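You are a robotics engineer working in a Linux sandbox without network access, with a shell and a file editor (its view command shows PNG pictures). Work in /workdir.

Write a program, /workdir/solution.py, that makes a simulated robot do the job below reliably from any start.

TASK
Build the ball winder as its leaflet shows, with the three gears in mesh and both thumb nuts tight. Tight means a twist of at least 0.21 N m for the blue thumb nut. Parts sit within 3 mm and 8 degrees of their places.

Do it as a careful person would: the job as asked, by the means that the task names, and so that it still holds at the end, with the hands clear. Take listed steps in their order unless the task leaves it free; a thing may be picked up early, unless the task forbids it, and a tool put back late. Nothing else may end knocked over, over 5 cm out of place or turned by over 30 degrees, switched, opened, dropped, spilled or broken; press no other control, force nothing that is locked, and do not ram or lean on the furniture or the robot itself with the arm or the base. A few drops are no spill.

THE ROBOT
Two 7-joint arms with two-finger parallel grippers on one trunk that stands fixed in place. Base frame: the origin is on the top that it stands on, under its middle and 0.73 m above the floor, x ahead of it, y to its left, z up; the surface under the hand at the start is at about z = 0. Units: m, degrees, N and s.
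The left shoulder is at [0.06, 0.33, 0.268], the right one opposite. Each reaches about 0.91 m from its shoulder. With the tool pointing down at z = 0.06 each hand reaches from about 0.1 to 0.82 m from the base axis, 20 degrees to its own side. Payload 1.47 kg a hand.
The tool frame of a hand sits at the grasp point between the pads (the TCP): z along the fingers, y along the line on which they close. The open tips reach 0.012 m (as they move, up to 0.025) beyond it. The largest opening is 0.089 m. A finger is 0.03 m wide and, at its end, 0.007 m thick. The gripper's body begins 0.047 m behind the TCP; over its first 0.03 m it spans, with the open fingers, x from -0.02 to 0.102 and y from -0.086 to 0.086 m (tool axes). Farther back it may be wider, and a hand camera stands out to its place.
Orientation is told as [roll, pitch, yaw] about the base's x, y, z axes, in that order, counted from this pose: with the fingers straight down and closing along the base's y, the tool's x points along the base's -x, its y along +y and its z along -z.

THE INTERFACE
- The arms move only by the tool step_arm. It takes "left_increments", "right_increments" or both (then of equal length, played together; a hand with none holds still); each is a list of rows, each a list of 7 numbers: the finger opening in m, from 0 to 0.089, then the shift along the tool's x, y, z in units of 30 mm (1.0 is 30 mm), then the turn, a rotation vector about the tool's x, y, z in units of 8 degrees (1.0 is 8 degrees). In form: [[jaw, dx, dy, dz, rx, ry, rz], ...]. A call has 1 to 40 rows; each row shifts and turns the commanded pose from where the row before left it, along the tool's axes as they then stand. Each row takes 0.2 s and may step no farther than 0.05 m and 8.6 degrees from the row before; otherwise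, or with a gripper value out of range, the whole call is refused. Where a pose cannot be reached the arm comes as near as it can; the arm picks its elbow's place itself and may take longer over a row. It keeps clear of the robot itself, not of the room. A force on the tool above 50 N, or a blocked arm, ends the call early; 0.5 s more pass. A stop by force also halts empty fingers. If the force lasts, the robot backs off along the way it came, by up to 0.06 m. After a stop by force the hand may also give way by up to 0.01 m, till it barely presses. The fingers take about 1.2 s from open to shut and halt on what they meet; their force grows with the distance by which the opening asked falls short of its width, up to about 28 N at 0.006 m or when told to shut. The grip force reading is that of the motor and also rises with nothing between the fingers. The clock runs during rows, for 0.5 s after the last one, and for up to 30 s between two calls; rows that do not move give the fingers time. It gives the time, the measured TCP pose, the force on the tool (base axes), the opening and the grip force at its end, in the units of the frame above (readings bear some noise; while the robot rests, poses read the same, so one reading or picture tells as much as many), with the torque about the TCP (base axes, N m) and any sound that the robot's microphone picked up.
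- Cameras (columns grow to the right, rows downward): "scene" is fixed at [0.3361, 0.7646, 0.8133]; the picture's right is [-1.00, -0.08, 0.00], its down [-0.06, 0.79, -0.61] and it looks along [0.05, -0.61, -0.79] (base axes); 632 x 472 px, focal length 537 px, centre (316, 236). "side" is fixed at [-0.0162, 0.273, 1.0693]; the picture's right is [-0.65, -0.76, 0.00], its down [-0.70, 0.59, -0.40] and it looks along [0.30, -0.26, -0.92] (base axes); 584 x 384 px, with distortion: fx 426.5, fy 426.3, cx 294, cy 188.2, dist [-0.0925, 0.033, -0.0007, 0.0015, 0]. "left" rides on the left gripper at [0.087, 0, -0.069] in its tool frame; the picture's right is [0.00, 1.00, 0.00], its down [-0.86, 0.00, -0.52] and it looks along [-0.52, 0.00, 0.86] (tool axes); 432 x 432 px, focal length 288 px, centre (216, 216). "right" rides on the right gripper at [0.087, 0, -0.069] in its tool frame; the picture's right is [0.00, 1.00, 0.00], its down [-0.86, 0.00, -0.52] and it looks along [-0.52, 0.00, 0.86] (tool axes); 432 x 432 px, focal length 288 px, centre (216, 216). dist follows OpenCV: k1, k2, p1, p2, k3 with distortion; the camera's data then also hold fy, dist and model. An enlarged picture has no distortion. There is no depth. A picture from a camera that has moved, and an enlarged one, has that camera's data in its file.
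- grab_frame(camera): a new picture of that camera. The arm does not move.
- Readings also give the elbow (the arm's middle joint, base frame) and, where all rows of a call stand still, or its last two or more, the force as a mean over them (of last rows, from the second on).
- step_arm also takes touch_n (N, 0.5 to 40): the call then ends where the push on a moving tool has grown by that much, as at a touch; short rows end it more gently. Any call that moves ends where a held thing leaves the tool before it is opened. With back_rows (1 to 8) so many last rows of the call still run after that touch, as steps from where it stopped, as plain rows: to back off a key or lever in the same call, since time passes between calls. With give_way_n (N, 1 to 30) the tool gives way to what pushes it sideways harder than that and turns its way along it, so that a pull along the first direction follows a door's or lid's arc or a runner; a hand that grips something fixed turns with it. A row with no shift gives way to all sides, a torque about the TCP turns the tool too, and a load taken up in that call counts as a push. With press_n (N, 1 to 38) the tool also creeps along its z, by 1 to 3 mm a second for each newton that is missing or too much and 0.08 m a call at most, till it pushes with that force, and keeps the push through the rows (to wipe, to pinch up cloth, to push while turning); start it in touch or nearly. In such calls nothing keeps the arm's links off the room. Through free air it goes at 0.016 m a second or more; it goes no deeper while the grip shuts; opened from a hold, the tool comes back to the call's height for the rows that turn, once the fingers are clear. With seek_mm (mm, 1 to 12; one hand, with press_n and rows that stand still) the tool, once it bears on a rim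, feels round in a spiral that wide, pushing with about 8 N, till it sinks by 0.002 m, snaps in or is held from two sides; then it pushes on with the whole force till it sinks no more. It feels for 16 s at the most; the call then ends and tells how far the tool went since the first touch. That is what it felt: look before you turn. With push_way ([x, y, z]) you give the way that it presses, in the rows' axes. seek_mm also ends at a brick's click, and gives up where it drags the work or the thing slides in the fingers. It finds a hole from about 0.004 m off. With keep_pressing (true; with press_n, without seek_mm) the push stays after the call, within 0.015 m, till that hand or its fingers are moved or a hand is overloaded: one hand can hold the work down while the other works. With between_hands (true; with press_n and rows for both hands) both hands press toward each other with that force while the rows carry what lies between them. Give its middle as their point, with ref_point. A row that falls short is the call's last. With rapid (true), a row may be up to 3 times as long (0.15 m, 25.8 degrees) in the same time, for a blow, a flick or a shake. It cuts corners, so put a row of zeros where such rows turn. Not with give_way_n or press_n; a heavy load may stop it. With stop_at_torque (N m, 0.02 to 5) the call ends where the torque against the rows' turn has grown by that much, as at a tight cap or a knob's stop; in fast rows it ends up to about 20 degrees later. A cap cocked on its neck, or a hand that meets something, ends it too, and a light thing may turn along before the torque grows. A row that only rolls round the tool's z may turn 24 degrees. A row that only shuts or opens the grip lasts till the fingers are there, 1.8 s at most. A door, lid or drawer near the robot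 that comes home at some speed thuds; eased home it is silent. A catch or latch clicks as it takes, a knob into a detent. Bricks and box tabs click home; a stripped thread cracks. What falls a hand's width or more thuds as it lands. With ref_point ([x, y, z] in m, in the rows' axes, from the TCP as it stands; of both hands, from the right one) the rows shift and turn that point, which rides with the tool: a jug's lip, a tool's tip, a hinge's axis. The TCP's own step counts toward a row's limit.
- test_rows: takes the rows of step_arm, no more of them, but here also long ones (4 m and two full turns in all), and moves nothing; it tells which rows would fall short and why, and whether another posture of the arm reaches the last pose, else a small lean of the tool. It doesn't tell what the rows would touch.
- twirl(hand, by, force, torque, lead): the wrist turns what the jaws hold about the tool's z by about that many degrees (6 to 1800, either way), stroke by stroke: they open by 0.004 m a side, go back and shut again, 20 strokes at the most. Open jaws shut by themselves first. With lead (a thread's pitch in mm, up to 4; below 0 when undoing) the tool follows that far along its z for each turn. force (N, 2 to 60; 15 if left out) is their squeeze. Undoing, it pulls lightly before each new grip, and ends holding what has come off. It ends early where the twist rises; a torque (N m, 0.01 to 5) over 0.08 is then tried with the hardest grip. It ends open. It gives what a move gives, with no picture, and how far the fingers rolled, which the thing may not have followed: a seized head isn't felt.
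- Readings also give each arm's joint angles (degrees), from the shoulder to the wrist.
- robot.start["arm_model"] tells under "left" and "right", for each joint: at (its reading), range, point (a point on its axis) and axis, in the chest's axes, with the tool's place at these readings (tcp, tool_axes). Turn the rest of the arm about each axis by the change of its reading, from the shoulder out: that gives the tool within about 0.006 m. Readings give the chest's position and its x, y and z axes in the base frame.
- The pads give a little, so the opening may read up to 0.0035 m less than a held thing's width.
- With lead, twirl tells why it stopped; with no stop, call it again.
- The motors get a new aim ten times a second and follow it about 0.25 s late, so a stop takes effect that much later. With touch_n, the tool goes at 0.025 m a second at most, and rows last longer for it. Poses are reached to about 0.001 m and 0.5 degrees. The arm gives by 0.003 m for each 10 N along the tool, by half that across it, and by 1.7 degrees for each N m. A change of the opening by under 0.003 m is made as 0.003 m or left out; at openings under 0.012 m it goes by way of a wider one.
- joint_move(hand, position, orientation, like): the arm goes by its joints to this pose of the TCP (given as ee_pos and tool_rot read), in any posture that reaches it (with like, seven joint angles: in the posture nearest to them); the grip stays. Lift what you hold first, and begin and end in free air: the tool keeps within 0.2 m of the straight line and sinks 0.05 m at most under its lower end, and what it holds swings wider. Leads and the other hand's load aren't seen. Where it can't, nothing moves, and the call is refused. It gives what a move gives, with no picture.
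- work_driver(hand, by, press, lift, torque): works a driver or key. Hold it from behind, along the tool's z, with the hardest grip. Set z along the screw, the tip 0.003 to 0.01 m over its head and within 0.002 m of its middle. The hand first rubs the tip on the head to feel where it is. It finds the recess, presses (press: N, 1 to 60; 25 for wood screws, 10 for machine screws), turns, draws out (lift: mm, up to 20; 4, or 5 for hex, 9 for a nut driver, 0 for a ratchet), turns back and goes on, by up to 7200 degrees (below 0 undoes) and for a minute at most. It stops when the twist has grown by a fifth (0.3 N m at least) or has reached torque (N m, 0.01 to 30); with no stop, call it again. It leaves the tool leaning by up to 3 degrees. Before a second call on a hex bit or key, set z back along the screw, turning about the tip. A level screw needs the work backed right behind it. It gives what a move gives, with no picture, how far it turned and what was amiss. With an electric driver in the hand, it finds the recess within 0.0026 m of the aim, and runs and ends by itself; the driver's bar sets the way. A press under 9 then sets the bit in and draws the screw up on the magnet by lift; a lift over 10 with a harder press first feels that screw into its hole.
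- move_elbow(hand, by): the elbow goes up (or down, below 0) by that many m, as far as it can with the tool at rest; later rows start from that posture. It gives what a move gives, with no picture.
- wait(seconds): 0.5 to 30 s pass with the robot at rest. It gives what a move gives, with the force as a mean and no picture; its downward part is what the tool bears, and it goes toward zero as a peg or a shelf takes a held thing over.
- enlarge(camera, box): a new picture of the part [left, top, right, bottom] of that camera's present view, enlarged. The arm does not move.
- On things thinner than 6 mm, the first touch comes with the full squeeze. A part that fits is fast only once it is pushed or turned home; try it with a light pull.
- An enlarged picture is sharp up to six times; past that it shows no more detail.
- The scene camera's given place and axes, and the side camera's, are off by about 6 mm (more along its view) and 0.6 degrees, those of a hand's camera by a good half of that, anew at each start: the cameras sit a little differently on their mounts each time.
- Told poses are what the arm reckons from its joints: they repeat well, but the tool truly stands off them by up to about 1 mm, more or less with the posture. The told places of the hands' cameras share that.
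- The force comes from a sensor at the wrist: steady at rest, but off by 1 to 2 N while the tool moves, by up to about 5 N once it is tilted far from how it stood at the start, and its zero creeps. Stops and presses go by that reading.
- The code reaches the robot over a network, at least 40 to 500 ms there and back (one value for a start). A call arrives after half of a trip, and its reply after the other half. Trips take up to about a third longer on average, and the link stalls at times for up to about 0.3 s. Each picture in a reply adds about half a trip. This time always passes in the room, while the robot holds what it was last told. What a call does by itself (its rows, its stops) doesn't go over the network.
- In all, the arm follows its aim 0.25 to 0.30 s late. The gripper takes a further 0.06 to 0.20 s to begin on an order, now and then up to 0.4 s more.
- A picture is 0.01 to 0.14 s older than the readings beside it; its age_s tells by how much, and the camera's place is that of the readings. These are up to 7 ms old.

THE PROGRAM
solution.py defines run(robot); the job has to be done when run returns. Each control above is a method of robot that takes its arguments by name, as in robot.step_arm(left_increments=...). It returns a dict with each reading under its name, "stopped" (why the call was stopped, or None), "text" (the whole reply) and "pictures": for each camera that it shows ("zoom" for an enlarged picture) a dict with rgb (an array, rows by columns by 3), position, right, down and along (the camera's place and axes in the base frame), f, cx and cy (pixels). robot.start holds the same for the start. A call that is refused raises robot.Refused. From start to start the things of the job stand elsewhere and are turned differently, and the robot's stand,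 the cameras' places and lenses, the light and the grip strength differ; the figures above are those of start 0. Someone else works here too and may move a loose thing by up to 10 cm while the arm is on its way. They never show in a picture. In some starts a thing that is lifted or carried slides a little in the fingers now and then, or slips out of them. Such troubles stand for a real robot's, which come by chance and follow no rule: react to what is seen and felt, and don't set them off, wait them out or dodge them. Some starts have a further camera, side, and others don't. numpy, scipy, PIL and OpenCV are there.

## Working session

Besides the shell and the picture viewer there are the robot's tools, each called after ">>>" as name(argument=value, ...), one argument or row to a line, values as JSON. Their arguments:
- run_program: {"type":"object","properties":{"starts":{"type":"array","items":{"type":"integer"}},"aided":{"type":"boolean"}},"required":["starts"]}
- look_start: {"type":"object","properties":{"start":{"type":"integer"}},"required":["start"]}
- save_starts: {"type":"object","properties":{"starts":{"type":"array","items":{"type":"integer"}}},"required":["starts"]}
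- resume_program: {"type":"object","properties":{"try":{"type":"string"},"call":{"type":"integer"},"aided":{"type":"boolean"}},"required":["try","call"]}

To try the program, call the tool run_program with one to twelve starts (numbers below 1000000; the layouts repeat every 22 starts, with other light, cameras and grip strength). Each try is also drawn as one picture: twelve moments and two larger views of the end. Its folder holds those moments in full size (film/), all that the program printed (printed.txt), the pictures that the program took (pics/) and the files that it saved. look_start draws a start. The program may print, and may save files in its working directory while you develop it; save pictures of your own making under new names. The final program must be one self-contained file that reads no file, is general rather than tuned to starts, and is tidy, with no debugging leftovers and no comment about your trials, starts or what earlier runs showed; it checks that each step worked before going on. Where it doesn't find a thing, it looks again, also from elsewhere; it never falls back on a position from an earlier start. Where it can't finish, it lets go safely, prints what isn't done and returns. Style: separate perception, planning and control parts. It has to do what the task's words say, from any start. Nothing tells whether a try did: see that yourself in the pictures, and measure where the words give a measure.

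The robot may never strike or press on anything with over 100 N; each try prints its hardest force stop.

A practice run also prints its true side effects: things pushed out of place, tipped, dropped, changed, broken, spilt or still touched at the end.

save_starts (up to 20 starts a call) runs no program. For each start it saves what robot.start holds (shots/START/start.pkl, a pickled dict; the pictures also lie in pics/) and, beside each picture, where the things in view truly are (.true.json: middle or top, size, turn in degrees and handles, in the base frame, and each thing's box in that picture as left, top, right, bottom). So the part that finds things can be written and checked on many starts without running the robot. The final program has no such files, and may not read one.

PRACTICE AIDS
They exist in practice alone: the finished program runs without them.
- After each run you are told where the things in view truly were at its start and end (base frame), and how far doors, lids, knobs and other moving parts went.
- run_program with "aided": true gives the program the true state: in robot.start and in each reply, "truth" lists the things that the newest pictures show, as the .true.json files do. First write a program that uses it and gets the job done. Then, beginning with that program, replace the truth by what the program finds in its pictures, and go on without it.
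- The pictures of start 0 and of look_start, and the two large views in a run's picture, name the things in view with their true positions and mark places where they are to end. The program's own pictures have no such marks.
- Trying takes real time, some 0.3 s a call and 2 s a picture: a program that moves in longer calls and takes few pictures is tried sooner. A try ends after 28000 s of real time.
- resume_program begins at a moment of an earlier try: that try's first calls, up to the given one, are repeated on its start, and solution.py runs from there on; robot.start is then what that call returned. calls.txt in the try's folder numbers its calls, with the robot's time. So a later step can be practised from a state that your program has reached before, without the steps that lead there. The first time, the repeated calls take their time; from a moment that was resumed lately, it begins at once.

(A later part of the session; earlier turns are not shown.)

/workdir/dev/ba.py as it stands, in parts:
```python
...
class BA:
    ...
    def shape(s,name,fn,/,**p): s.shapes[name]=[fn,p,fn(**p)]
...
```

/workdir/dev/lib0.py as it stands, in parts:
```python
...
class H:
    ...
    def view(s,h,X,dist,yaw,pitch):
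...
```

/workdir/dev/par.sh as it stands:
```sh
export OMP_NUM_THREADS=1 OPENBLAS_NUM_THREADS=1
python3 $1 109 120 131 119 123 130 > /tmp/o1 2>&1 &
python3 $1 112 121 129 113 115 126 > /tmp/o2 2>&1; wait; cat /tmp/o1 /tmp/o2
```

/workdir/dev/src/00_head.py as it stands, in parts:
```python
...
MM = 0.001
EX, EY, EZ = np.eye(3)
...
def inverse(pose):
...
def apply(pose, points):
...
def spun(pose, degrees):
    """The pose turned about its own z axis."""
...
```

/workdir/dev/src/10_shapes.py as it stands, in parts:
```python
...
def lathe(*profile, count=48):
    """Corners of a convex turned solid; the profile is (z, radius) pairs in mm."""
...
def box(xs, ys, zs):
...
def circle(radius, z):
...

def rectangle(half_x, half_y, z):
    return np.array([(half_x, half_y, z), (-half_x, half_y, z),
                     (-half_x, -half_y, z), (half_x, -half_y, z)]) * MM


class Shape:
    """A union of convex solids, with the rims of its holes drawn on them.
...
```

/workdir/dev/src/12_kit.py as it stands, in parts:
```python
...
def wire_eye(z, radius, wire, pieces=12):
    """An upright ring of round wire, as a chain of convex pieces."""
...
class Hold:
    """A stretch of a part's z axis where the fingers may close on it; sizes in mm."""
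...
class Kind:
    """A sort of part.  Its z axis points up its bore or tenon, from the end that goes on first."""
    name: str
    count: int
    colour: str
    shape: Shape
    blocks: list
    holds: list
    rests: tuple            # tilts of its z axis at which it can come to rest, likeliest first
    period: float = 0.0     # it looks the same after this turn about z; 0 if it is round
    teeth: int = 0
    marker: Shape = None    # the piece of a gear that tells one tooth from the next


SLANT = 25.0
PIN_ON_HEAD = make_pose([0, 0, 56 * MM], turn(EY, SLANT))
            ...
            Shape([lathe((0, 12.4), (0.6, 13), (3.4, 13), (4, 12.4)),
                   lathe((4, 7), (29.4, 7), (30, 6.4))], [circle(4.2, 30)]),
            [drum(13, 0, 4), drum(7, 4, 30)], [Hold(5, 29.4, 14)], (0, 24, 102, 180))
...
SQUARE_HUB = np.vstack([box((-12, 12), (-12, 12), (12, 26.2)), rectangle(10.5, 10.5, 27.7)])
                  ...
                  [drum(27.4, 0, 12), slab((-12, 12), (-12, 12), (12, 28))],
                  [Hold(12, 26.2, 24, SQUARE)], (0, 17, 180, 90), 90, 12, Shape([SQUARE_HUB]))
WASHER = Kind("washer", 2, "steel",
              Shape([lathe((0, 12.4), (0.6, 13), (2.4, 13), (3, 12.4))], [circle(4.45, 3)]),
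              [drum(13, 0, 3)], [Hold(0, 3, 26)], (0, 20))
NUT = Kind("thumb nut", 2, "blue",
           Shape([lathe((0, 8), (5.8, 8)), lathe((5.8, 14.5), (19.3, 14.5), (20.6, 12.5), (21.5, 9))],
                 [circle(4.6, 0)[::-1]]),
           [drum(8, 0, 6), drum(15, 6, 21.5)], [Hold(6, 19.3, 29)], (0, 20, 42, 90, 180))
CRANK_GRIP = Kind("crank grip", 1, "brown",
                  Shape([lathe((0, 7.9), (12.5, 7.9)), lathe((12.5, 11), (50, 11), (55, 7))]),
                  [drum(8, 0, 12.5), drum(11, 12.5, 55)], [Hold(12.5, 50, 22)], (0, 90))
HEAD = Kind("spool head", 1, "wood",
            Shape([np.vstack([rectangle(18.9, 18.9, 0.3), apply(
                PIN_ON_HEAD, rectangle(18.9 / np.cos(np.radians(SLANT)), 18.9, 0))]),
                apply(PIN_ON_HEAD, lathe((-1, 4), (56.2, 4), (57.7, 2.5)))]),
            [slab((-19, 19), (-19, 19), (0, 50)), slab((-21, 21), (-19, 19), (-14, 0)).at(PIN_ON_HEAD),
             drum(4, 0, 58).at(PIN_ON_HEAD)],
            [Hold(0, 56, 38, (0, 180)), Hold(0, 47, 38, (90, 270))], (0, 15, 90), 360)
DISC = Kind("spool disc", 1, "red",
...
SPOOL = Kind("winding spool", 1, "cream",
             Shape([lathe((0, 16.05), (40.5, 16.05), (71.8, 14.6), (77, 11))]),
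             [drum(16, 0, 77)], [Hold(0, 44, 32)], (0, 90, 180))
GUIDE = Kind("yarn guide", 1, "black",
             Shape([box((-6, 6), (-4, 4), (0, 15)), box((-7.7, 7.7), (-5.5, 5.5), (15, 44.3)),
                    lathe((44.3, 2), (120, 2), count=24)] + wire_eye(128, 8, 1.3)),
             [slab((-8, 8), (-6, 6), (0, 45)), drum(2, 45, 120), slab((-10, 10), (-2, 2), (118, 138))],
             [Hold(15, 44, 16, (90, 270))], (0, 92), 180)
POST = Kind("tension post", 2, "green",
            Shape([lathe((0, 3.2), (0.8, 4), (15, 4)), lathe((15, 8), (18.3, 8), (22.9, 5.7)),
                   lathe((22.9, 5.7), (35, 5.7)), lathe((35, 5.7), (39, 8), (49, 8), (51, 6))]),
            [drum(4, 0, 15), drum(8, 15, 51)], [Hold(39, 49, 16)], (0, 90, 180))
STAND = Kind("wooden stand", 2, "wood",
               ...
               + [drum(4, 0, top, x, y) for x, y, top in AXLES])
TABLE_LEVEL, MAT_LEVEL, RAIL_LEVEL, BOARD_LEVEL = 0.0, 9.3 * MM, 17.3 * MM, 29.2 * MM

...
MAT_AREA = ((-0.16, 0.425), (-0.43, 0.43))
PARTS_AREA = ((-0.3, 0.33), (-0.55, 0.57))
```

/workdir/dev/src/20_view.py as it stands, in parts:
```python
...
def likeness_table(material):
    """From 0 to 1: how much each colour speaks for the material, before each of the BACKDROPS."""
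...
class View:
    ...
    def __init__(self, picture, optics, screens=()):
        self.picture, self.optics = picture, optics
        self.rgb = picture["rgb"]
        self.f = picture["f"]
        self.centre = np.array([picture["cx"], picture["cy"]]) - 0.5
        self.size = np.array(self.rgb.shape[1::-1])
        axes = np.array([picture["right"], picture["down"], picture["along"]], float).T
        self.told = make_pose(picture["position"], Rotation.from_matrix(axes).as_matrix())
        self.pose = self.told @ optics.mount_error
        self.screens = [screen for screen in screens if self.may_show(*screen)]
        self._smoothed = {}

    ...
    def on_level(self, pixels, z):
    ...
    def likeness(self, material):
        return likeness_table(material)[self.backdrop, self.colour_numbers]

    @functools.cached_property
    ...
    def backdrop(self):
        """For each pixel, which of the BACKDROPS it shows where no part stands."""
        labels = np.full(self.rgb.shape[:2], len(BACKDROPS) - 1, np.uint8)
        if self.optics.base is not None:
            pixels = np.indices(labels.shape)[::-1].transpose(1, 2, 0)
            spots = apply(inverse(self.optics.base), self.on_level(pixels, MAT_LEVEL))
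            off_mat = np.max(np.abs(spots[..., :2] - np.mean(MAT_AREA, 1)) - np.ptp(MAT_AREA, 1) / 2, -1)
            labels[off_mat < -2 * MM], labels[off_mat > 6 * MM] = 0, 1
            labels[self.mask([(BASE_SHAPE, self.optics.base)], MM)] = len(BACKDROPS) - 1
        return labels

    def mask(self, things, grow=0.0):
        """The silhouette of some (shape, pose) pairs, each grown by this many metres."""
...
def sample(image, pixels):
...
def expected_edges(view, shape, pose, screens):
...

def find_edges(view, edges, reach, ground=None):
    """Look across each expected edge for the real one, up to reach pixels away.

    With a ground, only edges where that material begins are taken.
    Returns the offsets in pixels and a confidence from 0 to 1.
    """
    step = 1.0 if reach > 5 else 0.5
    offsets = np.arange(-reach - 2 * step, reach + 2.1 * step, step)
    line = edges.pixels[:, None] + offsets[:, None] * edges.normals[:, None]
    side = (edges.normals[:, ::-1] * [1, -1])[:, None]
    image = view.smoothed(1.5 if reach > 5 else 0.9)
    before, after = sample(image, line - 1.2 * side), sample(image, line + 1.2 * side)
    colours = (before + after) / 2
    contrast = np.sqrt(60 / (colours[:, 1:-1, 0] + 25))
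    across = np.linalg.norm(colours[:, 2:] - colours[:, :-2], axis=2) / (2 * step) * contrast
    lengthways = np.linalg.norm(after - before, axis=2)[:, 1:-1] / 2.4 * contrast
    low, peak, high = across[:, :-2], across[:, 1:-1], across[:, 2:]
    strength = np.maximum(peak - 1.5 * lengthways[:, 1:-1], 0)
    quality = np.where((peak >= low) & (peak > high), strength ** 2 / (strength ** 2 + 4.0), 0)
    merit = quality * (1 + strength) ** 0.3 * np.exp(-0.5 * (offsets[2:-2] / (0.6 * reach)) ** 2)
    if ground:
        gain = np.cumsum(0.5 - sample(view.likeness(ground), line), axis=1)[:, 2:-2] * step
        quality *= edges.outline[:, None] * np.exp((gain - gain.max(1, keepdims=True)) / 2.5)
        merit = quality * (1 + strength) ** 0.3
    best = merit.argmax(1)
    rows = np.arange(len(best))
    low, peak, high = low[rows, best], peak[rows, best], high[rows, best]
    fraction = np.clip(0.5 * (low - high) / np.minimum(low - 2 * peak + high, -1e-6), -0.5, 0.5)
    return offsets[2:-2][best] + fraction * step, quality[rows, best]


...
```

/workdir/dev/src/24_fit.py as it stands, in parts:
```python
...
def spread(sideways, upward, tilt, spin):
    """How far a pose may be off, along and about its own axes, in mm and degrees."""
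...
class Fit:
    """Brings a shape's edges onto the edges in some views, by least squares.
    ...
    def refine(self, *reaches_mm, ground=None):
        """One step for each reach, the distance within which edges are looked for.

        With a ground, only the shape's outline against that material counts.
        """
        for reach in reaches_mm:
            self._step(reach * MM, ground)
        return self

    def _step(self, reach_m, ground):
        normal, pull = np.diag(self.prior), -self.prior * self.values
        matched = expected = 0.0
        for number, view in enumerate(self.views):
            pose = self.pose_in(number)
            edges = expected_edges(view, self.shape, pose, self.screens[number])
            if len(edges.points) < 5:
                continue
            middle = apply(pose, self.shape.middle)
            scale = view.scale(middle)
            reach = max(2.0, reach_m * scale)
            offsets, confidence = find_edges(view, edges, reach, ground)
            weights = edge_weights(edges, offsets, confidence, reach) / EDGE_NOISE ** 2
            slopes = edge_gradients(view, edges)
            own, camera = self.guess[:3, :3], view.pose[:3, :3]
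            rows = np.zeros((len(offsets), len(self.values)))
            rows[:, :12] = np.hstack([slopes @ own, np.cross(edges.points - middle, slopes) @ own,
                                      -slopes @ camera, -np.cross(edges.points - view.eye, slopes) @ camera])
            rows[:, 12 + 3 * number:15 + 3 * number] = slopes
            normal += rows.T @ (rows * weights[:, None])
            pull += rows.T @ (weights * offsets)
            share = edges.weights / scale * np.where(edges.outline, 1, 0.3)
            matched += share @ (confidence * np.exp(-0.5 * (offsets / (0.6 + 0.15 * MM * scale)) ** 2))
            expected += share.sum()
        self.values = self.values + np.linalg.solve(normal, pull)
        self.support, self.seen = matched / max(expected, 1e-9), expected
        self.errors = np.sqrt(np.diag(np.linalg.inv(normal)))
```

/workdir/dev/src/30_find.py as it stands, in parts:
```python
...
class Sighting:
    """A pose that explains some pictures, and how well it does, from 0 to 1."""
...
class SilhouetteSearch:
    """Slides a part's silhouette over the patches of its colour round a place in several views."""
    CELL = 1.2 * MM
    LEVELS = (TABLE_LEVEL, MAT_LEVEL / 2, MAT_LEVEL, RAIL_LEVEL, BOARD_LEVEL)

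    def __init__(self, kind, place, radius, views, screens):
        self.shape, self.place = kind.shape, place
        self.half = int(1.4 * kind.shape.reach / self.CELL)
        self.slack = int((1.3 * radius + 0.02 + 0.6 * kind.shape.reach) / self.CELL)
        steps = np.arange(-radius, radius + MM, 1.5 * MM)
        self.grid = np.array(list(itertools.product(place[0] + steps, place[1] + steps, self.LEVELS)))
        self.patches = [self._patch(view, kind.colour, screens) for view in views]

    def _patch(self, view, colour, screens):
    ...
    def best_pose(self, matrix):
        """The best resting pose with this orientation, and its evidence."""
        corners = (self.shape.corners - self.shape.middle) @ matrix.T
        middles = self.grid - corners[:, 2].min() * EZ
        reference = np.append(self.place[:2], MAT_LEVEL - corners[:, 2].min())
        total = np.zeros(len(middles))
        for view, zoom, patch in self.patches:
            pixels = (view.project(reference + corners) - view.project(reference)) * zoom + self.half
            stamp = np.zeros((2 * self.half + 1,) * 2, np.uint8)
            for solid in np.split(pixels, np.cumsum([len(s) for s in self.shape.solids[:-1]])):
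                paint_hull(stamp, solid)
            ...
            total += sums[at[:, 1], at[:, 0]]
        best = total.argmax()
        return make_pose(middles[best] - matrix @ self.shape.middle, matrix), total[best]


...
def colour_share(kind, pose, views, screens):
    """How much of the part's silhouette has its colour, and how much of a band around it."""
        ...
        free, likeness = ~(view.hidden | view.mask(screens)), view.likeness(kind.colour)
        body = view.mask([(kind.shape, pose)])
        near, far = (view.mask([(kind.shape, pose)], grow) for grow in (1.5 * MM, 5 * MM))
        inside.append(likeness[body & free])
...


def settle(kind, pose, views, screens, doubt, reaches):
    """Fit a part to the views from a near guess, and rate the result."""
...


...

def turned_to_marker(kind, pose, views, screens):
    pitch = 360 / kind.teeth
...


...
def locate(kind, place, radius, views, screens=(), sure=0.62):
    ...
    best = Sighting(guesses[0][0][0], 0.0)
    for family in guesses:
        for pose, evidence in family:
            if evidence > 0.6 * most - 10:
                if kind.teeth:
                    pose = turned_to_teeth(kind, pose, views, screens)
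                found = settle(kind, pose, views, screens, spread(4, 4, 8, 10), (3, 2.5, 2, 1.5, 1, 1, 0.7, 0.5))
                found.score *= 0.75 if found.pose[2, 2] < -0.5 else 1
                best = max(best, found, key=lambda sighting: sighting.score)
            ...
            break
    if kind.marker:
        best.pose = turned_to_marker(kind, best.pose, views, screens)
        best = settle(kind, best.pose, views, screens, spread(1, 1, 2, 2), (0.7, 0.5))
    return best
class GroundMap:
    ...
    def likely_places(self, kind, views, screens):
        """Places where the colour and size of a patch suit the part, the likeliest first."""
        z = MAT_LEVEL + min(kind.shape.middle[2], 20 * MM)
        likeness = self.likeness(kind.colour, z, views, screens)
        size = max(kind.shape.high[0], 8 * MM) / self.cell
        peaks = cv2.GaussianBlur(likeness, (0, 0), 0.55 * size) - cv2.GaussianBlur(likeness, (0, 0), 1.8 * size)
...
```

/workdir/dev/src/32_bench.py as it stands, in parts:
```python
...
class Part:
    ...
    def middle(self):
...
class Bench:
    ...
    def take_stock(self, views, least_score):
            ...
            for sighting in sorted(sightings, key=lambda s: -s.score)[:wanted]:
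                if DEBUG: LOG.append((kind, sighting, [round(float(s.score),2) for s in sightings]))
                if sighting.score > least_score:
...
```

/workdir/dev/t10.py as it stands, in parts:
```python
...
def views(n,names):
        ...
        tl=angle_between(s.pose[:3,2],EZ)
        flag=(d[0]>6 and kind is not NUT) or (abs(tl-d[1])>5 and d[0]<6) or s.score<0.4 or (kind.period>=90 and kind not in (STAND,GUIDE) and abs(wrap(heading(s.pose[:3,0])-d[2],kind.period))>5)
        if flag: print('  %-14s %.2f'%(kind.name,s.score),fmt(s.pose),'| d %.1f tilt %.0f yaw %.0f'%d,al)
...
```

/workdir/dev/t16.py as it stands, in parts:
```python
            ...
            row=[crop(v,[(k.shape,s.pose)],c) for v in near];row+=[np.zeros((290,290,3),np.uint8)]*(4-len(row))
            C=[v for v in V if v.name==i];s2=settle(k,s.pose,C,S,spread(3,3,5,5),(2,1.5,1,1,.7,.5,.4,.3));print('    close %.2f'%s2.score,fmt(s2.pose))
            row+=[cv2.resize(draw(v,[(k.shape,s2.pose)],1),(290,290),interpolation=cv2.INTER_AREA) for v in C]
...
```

View /workdir/v/a.png

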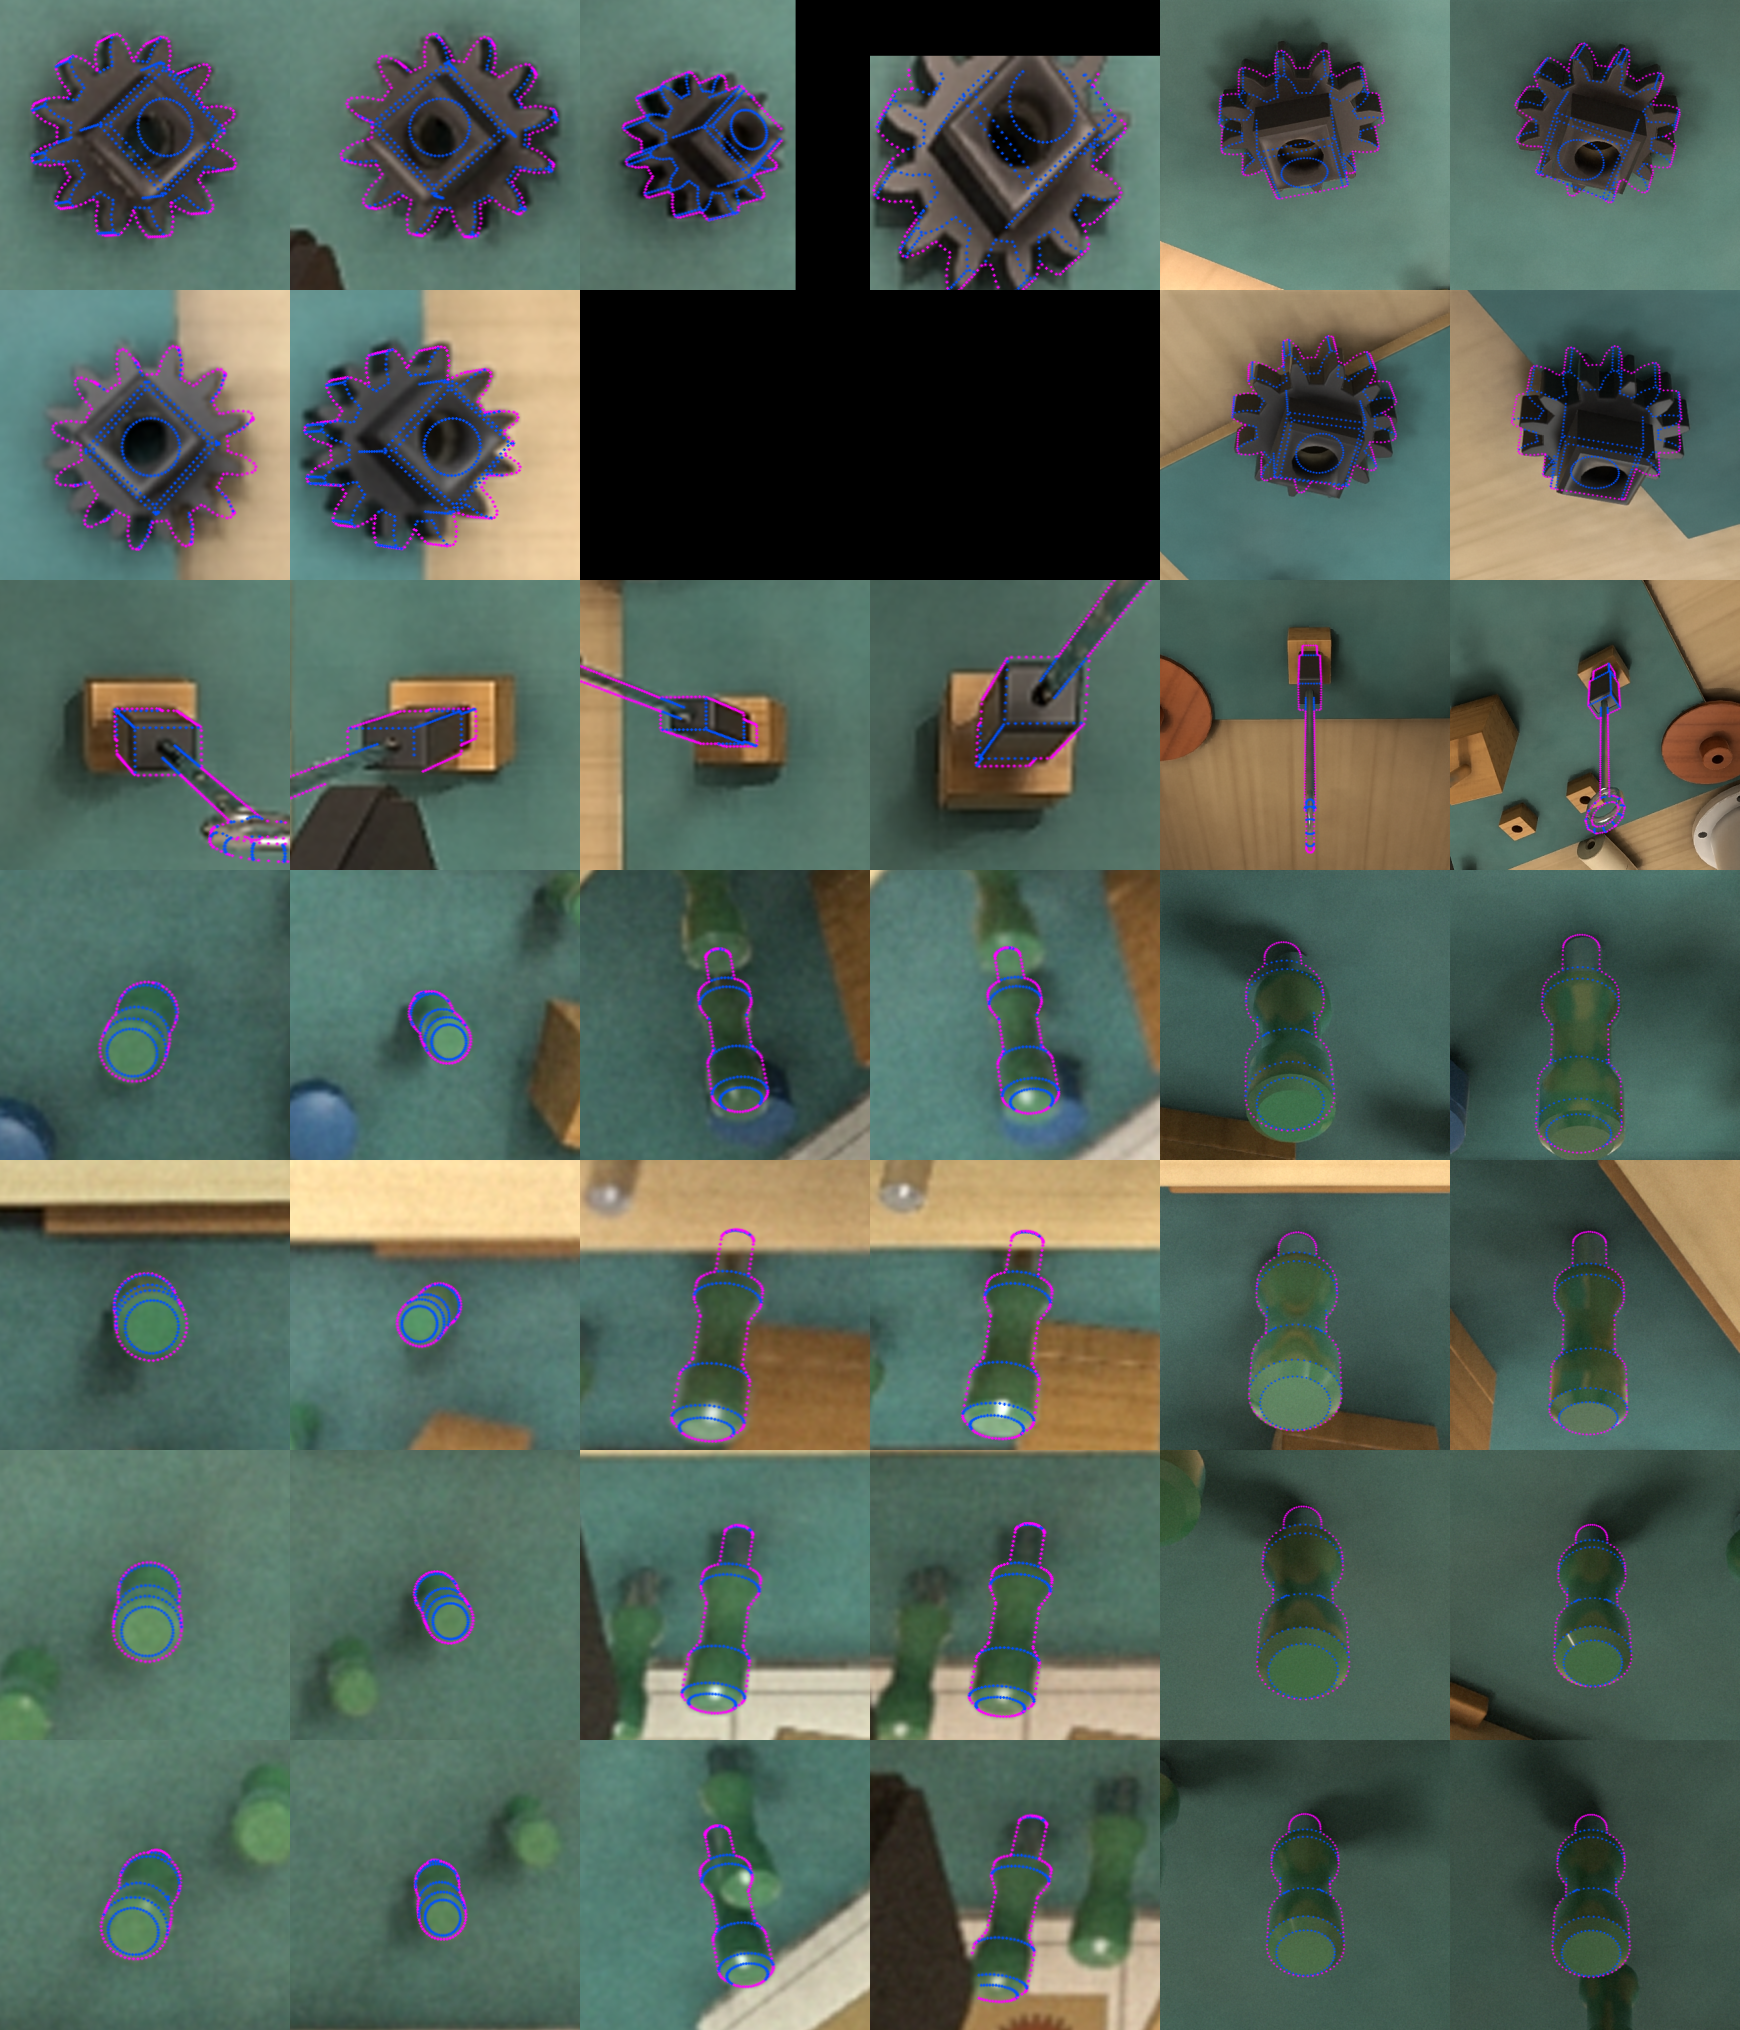

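```bash
cd /workdir/dev; python3 - <<'EOF'
p='src/12_kit.py';s=open(p).read()
s=s.replace("""    marker: Shape = None    # the piece of a gear that tells one tooth from the next
""","""    marker: Shape = None    # the small piece of a gear that tells one tooth from the next
    body: Shape = None      # what has the part's colour, if it also has steel pieces

    def __post_init__(self):
        self.body = self.body or self.shape
""")
s=s.replace("90, 12, Shape([SQUARE_HUB]))","90, 12)")
s=s.replace("""HEAD = Kind("spool head", 1, "wood",
            Shape([np.vstack([rectangle(18.9, 18.9, 0.3), apply(
                PIN_ON_HEAD, rectangle(18.9 / np.cos(np.radians(SLANT)), 18.9, 0))]),
                apply(""","""HEAD_BLOCK = np.vstack([rectangle(18.9, 18.9, 0.3),
                        apply(PIN_ON_HEAD, rectangle(18.9 / np.cos(np.radians(SLANT)), 18.9, 0))])
HEAD = Kind("spool head", 1, "wood",
            Shape([HEAD_BLOCK, apply(""").replace("(0, 15, 90), 360)","(0, 15, 90), 360,\n            body=Shape([HEAD_BLOCK]))")
s=s.replace("""GUIDE = Kind("yarn guide", 1, "black",
             Shape([box((-6, 6), (-4, 4), (0, 15)), box((-7.7, 7.7), (-5.5, 5.5), (15, 44.3)),
                    lathe((44.3, 2), (120, 2), count=24)] + wire_eye(128, 8, 1.3)),""","""GUIDE_FOOT = box((-7.7, 7.7), (-5.5, 5.5), (15, 44.3))
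GUIDE = Kind("yarn guide", 1, "black",
             Shape([box((-6, 6), (-4, 4), (0, 15)), GUIDE_FOOT, lathe((44.3, 2), (120, 2), count=24)]
                   + wire_eye(128, 8, 1.3)),""").replace("(0, 92), 180)","(0, 92), 180, body=Shape([GUIDE_FOOT]))")
s=s.replace("""POST = Kind("tension post", 2, "green",
            Shape([lathe((0, 3.2), (0.8, 4), (15, 4)), lathe((15, 8), (18.3, 8), (22.9, 5.7)),
                   lathe((22.9, 5.7), (35, 5.7)), lathe((35, 5.7), (39, 8), (49, 8), (51, 6))]),""","""POST_BODY = [lathe((15, 8), (18.3, 8), (22.9, 5.7)), lathe((22.9, 5.7), (35, 5.7)),
             lathe((35, 5.7), (39, 8), (49, 8), (51, 6))]
POST = Kind("tension post", 2, "green", Shape([lathe((0, 3.2), (0.8, 4), (15, 4))] + POST_BODY),""").replace("[Hold(39, 49, 16)], (0, 90, 180))","[Hold(39, 49, 16)], (0, 90, 180), body=Shape(POST_BODY))")
open(p,'w').write(s)

p='src/20_view.py';s=open(p).read()
s=s.replace("def find_edges(view, edges, reach, ground=None):","def find_edges(view, edges, reach, colour=None):")
s=s.replace("With a ground, only edges where that material begins are taken.","With a colour, only the outline counts: where that material ends or, for the mat, begins.")
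s=s.replace("""    if ground:
        gain = np.cumsum(0.5 - sample(view.likeness(ground), line), axis=1)[:, 2:-2] * step
""","""    if colour:
        inside = (sample(view.likeness(colour), line) - 0.5) * (-1 if colour == "mat" else 1)
        gain = np.cumsum(inside, axis=1)[:, 2:-2] * step
""")
s=s.replace("""        return likeness_table(material)[self.backdrop, self.colour_numbers]
""","""        if material not in self._likeness:
            self._likeness[material] = likeness_table(material)[self.backdrop, self.colour_numbers]
        return self._likeness[material]
""").replace("self._smoothed = {}","self._smoothed, self._likeness = {}, {}")
open(p,'w').write(s)

p='src/24_fit.py';s=open(p).read()
s=s.replace("ground=None","colour=None, body=None").replace("With a ground, only the shape's outline against that material counts.","With a colour, only the outline counts; with a body, only that piece of the shape.")
s=s.replace("self._step(reach * MM, ground)","self._step(reach * MM, colour, body or self.shape)").replace("def _step(self, reach_m, ground)","def _step(self, reach_m, colour, body)").replace("expected_edges(view, self.shape,","expected_edges(view, body,").replace("reach, ground)","reach, colour)")
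open(p,'w').write(s)

p='src/30_find.py';s=open(p).read()
s=s.replace("self.shape, self.place = kind.shape, place","self.shape, self.body, self.place = kind.shape, kind.body, place").replace("1.4 * kind.shape.reach","1.4 * kind.body.reach").replace("0.6 * kind.shape.reach","0.6 * kind.body.reach")
s=s.replace("""        corners = (self.shape.corners - self.shape.middle) @ matrix.T
        middles = self.grid - corners[:, 2].min() * EZ
        reference = np.append(self.place[:2], MAT_LEVEL - corners[:, 2].min())
""","""        corners = (self.body.corners - self.body.middle) @ matrix.T
        height = -((self.shape.corners - self.body.middle) @ matrix[2]).min()
        middles = self.grid + height * EZ
        reference = np.append(self.place[:2], MAT_LEVEL + height)
""").replace("self.shape.solids[:-1]","self.body.solids[:-1]").replace("matrix @ self.shape.middle, matrix)","matrix @ self.body.middle, matrix)")
s=s.replace("view.mask([(kind.shape, pose)])\n","view.mask([(kind.body, pose)])\n")
a=s.index("def settle(");b=s.index("def turned_to_marker")
s=s[:a]+'''def settle(kind, pose, views, screens, doubt, reach=3.0):
    """Fit a part to the views from a guess that is good to about reach mm, and rate the result."""
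    doubt = doubt if kind.period else np.append(doubt[:5], 1e-6)
    fit = Fit(kind.shape, pose, views, doubt, screens)
    fit.refine(*(r for r in (5, 4, 3, 2.5, 2) if r <= reach), colour=kind.colour, body=kind.body)
    fit.refine(*(r for r in (1.5, 1, 1, 0.7, 0.5) if r <= reach))
    inside, around = colour_share(kind, fit.pose, views, screens)
    s = Sighting(fit.pose, float(np.sqrt(fit.support) * max(inside - around, 0)))
    s.info=(fit.support,inside,around)
    return s


def turned_to_teeth(kind, pose, views, screens, doubt):
    pitch = 360 / kind.teeth
    phases = [spun(pose, a) for a in np.arange(0, pitch if kind.marker else kind.period, pitch / 4)]
    fits = [Fit(kind.shape, p, views[:2], doubt, screens).refine(2.5, 2, colour=kind.colour).refine(1, 1)
            for p in phases]
    return max(fits, key=lambda fit: fit.support).pose


'''+s[b:]
s=s.replace("""    for family in guesses:
        for pose, evidence in family:
            if evidence > 0.6 * most - 10:
                if kind.teeth:
                    pose = turned_to_teeth(kind, pose, views, screens)
                found = settle(kind, pose, views, screens, spread(4, 4, 8, 10), (3, 2.5, 2, 1.5, 1, 1, 0.7, 0.5))
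""","""    for tilt, family in zip(kind.rests, guesses):
        doubt = spread(4, 0.5, 0.7, 10) if tilt in (0, 180) else spread(4, 4, 8, 10)
        for pose, evidence in family:
            if evidence > max(0.6 * most - 10, 0):
                if kind.teeth:
                    pose = turned_to_teeth(kind, pose, views, screens, doubt)
                found = settle(kind, pose, views, screens, doubt)
""").replace("spread(1, 1, 2, 2), (0.7, 0.5))","spread(1, 1, 2, 2), 0.7)").replace("if kind.marker:\n        best.pose","if kind.marker and best.score > 0:\n        best.pose")
s=s.replace("min(kind.shape.middle[2], 20 * MM)","min(kind.body.middle[2], 25 * MM)").replace("max(kind.shape.high[0], 8 * MM)","max(kind.body.high[0], 8 * MM)")
open(p,'w').write(s)
p='src/32_bench.py';s=open(p).read()
s=s.replace("[round(float(s.score),2) for s in sightings]","' '.join('%.2f(%.2f %.2f %.2f)'%(s.score,*s.info) for s in sightings if s.score>0.1)")
open(p,'w').write(s)
EOF
sed -i "s/s.score<0.4 /s.score<0.5 /" t10.py; sed -i "s/spread(3,3,5,5),(2,1.5,1,1,.7,.5,.4,.3))/spread(3,3,5,5),2)/" t16.py
bash par.sh t10.py
```

```text
== 109 14.4s 22
  spool gear     0.43 (214.15 345.81 4.65) tilt 0.25@120 yaw 13.09 | d 0.9 tilt 0 yaw -167 0.43(0.27 0.86 0.03)
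  tension post   0.43 (172.93 -216.56 4.45) tilt 0.07@20 yaw -0.00 | d 1.1 tilt 0 yaw 146 0.53(0.46 0.80 0.02) 0.43(0.37 0.71 0.01)
  yarn guide     0.40 (334.93 -390.70 17.17) tilt 0.11@48 yaw 88.56 | d 0.6 tilt 0 yaw -90 0.40(0.39 0.67 0.03) 0.11(0.07 0.54 0.14) 0.11(0.06 0.62 0.17)
  missing []
== 120 14.2s 22
  crank grip     0.40 (260.57 240.50 17.22) tilt 0.12@-40 yaw 0.00 | d 1.5 tilt 0 yaw 94 0.40(0.35 0.67 0.00)
  tension post   0.40 (255.21 -454.63 9.30) tilt 0.01@-115 yaw -0.00 | d 0.4 tilt 0 yaw -47 0.57(0.42 0.90 0.02) 0.40(0.33 0.72 0.02)
  yarn guide     0.40 (334.98 -439.11 17.11) tilt 0.27@98 yaw 87.57 | d 1.2 tilt 0 yaw -90 0.40(0.34 0.73 0.04) 0.14(0.20 0.54 0.22) 0.16(0.08 0.62 0.06)
  missing []
== 131 13.0s 22
  tension post   0.43 (173.03 -216.10 4.43) tilt 0.08@-10 yaw 0.00 | d 1.4 tilt 0 yaw 146 0.51(0.44 0.79 0.02) 0.43(0.39 0.70 0.01)
  yarn guide     0.42 (335.17 -390.11 17.12) tilt 0.28@147 yaw 88.80 | d 0.1 tilt 0 yaw -90 0.42(0.43 0.68 0.04) 0.13(0.13 0.51 0.14)
  missing []
== 119 14.8s 22
  winding spool  0.38 (134.64 -187.75 15.87) tilt 89.67@-177 yaw -178.50 | d 0.8 tilt 90 yaw -87 0.20(0.23 0.60 0.17) 0.38(0.72 0.56 0.11) 0.15(0.08 0.62 0.09)
  yarn guide     0.43 (285.70 -290.68 17.06) tilt 0.20@120 yaw 87.28 | d 0.7 tilt 0 yaw -90 0.43(0.45 0.67 0.03) 0.12(0.04 0.93 0.33) 0.10(0.06 0.69 0.27) 0.10(0.03 0.68 0.05) 0.16(0.07 0.79 0.17)
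  missing []
== 123 12.6s 22
  winding spool  0.29 (82.80 71.44 19.69) tilt 88.48@-1 yaw -0.36 | d 4.4 tilt 90 yaw -94 0.29(0.32 0.66 0.16)
  yarn guide     0.42 (333.53 -339.85 17.10) tilt 0.16@120 yaw 87.02 | d 1.6 tilt 0 yaw -90 0.42(0.45 0.66 0.04) 0.11(0.05 0.58 0.09)
  missing ['winding spool']
== 130 15.2s 22
  spool gear     0.49 (387.98 505.31 8.83) tilt 0.19@138 yaw 81.13 | d 0.7 tilt 0 yaw 81 0.49(0.36 0.85 0.03)
  crank grip     0.48 (211.00 488.20 9.24) tilt 0.11@-29 yaw 0.00 | d 0.8 tilt 0 yaw 124 0.48(0.63 0.61 0.00)
  yarn guide     0.38 (334.70 -291.26 17.17) tilt 0.11@31 yaw 92.99 | d 1.2 tilt 0 yaw -90 0.38(0.36 0.66 0.03)
  missing []
== 112 13.6s 22
  spool gear     0.32 (273.69 459.33 16.81) tilt 0.04@-37 yaw 69.21 | d 3.2 tilt 0 yaw -47 0.32(0.18 0.78 0.03)
  crank grip     0.39 (208.38 383.40 17.22) tilt 0.06@122 yaw 0.00 | d 1.6 tilt 0 yaw 68 0.39(0.34 0.67 0.00)
  yarn guide     0.39 (334.83 -341.66 17.19) tilt 0.23@48 yaw 91.42 | d 1.5 tilt 0 yaw -90 0.39(0.36 0.69 0.04)
  missing []
== 121 15.6s 22
  yarn guide     0.38 (335.28 -339.86 17.20) tilt 0.13@66 yaw 86.54 | d 0.5 tilt 0 yaw -90 0.38(0.37 0.67 0.04) 0.13(0.10 0.60 0.18)
  missing []
== 129 16.9s 22
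  crank grip     0.43 (517.77 128.61 17.28) tilt 0.17@178 yaw 0.00 | d 2.7 tilt 0 yaw 33 0.43(0.38 0.72 0.02)
  tension post   0.49 (279.24 -163.23 9.29) tilt 0.03@128 yaw 0.00 | d 0.3 tilt 0 yaw -4 0.49(0.34 0.86 0.03) 0.47(0.35 0.82 0.03) 0.17(0.17 0.50 0.08)
  tension post   0.47 (196.76 -314.30 9.25) tilt 0.02@56 yaw -0.00 | d 0.8 tilt 0 yaw -132 0.49(0.34 0.86 0.03) 0.47(0.35 0.82 0.03) 0.17(0.17 0.50 0.08)
  yarn guide     0.38 (335.56 -340.87 17.19) tilt 0.29@78 yaw 87.10 | d 0.8 tilt 0 yaw -90 0.38(0.40 0.63 0.04) 0.17(0.08 0.64 0.02) 0.12(0.06 0.49 0.01)
  missing []
== 113 20.9s 22
  spool disc     0.68 (197.85 -451.27 4.52) tilt 0.12@-72 yaw 0.00 | d 2.9 tilt 10 yaw -29 0.68(0.58 0.90 0.00)
  spool gear     0.47 (495.41 384.29 7.75) tilt 1.92@48 yaw 29.88 | d 0.5 tilt 0 yaw 120 0.47(0.34 0.83 0.02) 0.28(0.19 0.85 0.21) 0.31(0.29 0.78 0.21)
  yarn guide     0.42 (284.25 -389.95 17.09) tilt 0.14@-82 yaw 87.29 | d 0.7 tilt 0 yaw -90 0.42(0.39 0.71 0.04) 0.13(0.04 0.81 0.12)
  missing []
== 115 13.1s 22
  thumb nut      0.75 (121.14 201.28 0.11) tilt 0.03@-166 yaw -0.00 | d 0.3 tilt 11 yaw -130 0.75(0.75 0.88 0.01) 0.83(0.74 0.98 0.01)
  crank grip     0.42 (325.67 514.41 17.15) tilt 0.23@41 yaw -0.00 | d 0.9 tilt 0 yaw 63 0.42(0.38 0.71 0.02)
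  yarn guide     0.39 (285.83 -290.29 17.12) tilt 0.04@133 yaw 86.56 | d 0.8 tilt 0 yaw -90 0.39(0.40 0.66 0.03)
  missing []
== 126 11.7s 22
  crank grip     0.40 (526.19 310.89 17.23) tilt 0.08@-9 yaw 0.00 | d 0.9 tilt 0 yaw -116 0.40(0.33 0.71 0.01)
  tension post   0.48 (198.08 -273.97 9.32) tilt 0.19@-161 yaw -0.00 | d 1.0 tilt 0 yaw 25 0.60(0.47 0.89 0.02) 0.48(0.40 0.77 0.02)
  yarn guide     0.40 (334.85 -439.06 17.07) tilt 0.12@28 yaw 86.26 | d 1.0 tilt 0 yaw -90 0.40(0.36 0.69 0.03) 0.13(0.08 0.66 0.20)
  missing []
```

```bash
cd /workdir/dev; python3 - <<'EOF'
p='src/12_kit.py';s=open(p).read()
s=s.replace("""
    def __post_init__""","""    perches: tuple = (0.0,)     # heights in mm above the ground at which it may be kept

    def __post_init__""")
s=s.replace("[Hold(0, 3, 26)], (0, 20))","[Hold(0, 3, 26)], (0, 20), perches=(8.0, 0.0))")
s=s.replace("body=Shape([GUIDE_FOOT]))","body=Shape([GUIDE_FOOT]), perches=(2.0,))")
s=s.replace("""def rectangle(half_x""","""def mouth(radius):
    \"\"\"The rim of a bore in a part's underside.\"\"\"
    return circle(radius, 0)[::-1]


def rectangle(half_x""")
s=s.replace("[circle(4.6, 0)[::-1]]","[mouth(4.6)]").replace("[circle(4.2, 30)]","[circle(4.2, 30), mouth(4.9)]").replace("(77, 11))])","(77, 11))], [mouth(5)])").replace("(55, 7))])","(55, 7))], [mouth(4)])")
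s=s.replace("TABLE_LEVEL, MAT_LEVEL, RAIL_LEVEL, BOARD_LEVEL = 0.0, 9.3 * MM, 17.3 * MM, 29.2 * MM","TABLE_LEVEL, MAT_LEVEL, BOARD_LEVEL = 0.0, 9.3 * MM, 29.2 * MM")
s=s.replace("PARTS_AREA =","BOARD_AREA = ((-0.07, 0.07), (-0.145, 0.145))\nPARTS_AREA =")
s+='''

def beyond(area, base, points):
    """How far each point lies outside a rectangle of the base's frame; below zero inside."""
    local = apply(inverse(base), points)[..., :2]
    return np.max(np.abs(local - np.mean(area, 1)) - np.ptp(area, 1) / 2, -1)


def ground_level(base, points):
    return np.select([beyond(BOARD_AREA, base, points) < 0, beyond(MAT_AREA, base, points) < 0],
                     [BOARD_LEVEL, MAT_LEVEL], TABLE_LEVEL)
'''
open(p,'w').write(s)
p='src/10_shapes.py';s=open(p).read()
s=s.replace("""def rectangle(half_x""","""def mouth(radius):
    \"\"\"The rim of a bore in a part's underside.\"\"\"
    return circle(radius, 0)[::-1]


def rectangle(half_x""")
open(p,'w').write(s)
p='src/20_view.py';s=open(p).read()
s=s.replace("""            spots = apply(inverse(self.optics.base), self.on_level(pixels, MAT_LEVEL))
            off_mat = np.max(np.abs(spots[..., :2] - np.mean(MAT_AREA, 1)) - np.ptp(MAT_AREA, 1) / 2, -1)
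""","""            off_mat = beyond(MAT_AREA, self.optics.base, self.on_level(pixels, MAT_LEVEL))
""")
open(p,'w').write(s)
p='src/30_find.py';s=open(p).read()
s=s.replace("    LEVELS = (TABLE_LEVEL, MAT_LEVEL / 2, MAT_LEVEL, RAIL_LEVEL, BOARD_LEVEL)\n","")
s=s.replace("place[1] + steps, self.LEVELS)))","place[1] + steps,\n                                                    np.array(kind.perches) * MM)))\n        self.base = views[0].optics.base")
s=s.replace("""        height = -((self.shape.corners - self.body.middle) @ matrix[2]).min()
        middles = self.grid + height * EZ
        reference = np.append(self.place[:2], MAT_LEVEL + height)
""","""        feet = (self.shape.corners - self.body.middle) @ matrix.T
        feet = feet[feet[:, 2] < feet[:, 2].min() + BOARD_LEVEL]
        feet = feet[::len(feet) // 60 + 1]
        heights = (ground_level(self.base, self.grid[:, None] + feet) - feet[:, 2]).max(1)
        middles = self.grid + heights[:, None] * EZ
        reference = np.append(self.place[:2], np.median(heights))
""")
s=s.replace("""    fit = Fit(kind.shape, pose, views, doubt, screens)
    fit.refine(*(r for r in (5, 4, 3, 2.5, 2) if r <= reach), colour=kind.colour, body=kind.body)
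    fit.refine(*(r for r in (1.5, 1, 1, 0.7, 0.5) if r <= reach))
""","""    coarse, fine = ([r for r in reaches if r <= reach] for reaches in ((5, 4, 3, 2.5, 2), (1.5, 1, 1, 0.7, 0.5)))
    fit = Fit(kind.shape, pose, views, doubt, screens)
    fit.refine(*coarse, colour=kind.colour, body=kind.body).refine(*fine)
    if coarse and fit.support < 0.5:
        plain = Fit(kind.shape, pose, views, doubt, screens).refine(*coarse, *fine)
        fit = max(fit, plain, key=lambda f: f.support)
""")
open(p,'w').write(s)
EOF
sed -i "s/s.score<0.5 /s.score<0.42 /" t10.py
bash par.sh t10.py; python3 t16.py 123:black 112:black 119:wire 120:grip 123:winding 119:winding
```

```text
== 109 21.4s 22
  spool gear     0.36 (213.93 345.49 8.89) tilt 0.07@-2 yaw 10.76 | d 1.2 tilt 0 yaw -167 0.36(0.20 0.85 0.04)
  missing []
== 120 24.3s 22
  tension post   0.40 (255.21 -454.63 9.30) tilt 0.01@-115 yaw -0.00 | d 0.4 tilt 0 yaw -47 0.57(0.42 0.90 0.02) 0.40(0.33 0.72 0.02)
  missing []
== 131 18.6s 22
  missing []
== 119 22.2s 22
  winding spool  0.28 (138.75 -187.15 25.68) tilt 92.24@-179 yaw 0.42 | d 4.5 tilt 90 yaw -87 0.21(0.23 0.60 0.17) 0.28(0.34 0.59 0.11) 0.24(0.19 0.61 0.06)
  missing ['winding spool']
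== 123 18.0s 22
  winding spool  0.40 (153.05 68.40 15.17) tilt 89.12@176 yaw 178.15 | d 2.5 tilt 90 yaw -94 0.25(0.46 0.63 0.26) 0.40(0.67 0.69 0.20)
  missing []
== 130 22.5s 22
  missing []
== 112 19.2s 22
  spool gear     0.33 (273.34 461.04 8.37) tilt 12.20@62 yaw 48.05 | d 3.2 tilt 0 yaw -47 0.33(0.19 0.79 0.05)
  missing []
== 121 24.0s 22
  missing []
== 129 24.7s 22
  missing []
== 113 25.4s 22
  missing []
== 115 15.7s 22
  thumb nut      0.75 (121.14 201.28 0.11) tilt 0.03@-166 yaw -0.00 | d 0.3 tilt 11 yaw -130 0.75(0.75 0.88 0.01) 0.83(0.74 0.98 0.01)
  missing []
== 126 15.6s 22
  missing []
123:black 0.57 (320.35 386.62 8.89) tilt 0.13@-84 yaw 43.39 0.44 [0.86 0.  ] [0.322, 0.387, 0.023]
    close 0.79 (320.77 386.33 8.09) tilt 0.07@4 yaw 43.47
112:black 0.48 (272.20 459.31 10.52) tilt 9.94@75 yaw 73.12 0.35 [0.83 0.02] [0.272, 0.462, 0.023]
    close 0.65 (271.97 460.52 9.17) tilt 0.16@130 yaw 72.97
119:wire 0.45 (285.50 -290.14 11.34) tilt 0.09@-58 yaw 89.80 0.55 [0.64 0.04] [0.285, -0.29, 0.08]
    close 0.70 (285.33 -290.33 11.44) tilt 0.04@-88 yaw 89.58
120:grip 0.56 (260.52 240.16 9.37) tilt 0.23@-57 yaw 0.00 0.65 [0.68 0.  ] [0.261, 0.239, 0.037]
    close 0.79 (260.12 239.94 9.91) tilt 0.12@-69 yaw -0.00
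123:winding 0.34 (144.12 68.95 15.94) tilt 90.74@176 yaw -1.94 0.45 [0.69 0.18] [0.117, 0.07, 0.016]
    close 0.31 (144.56 68.25 15.90) tilt 90.70@176 yaw -1.85
119:winding 0.53 (134.36 -187.65 15.50) tilt 89.48@-177 yaw -178.45 0.72 [0.73 0.1 ] [0.096, -0.189, 0.016]
    close 0.65 (133.85 -187.92 15.99) tilt 90.21@-177 yaw 7.08
```

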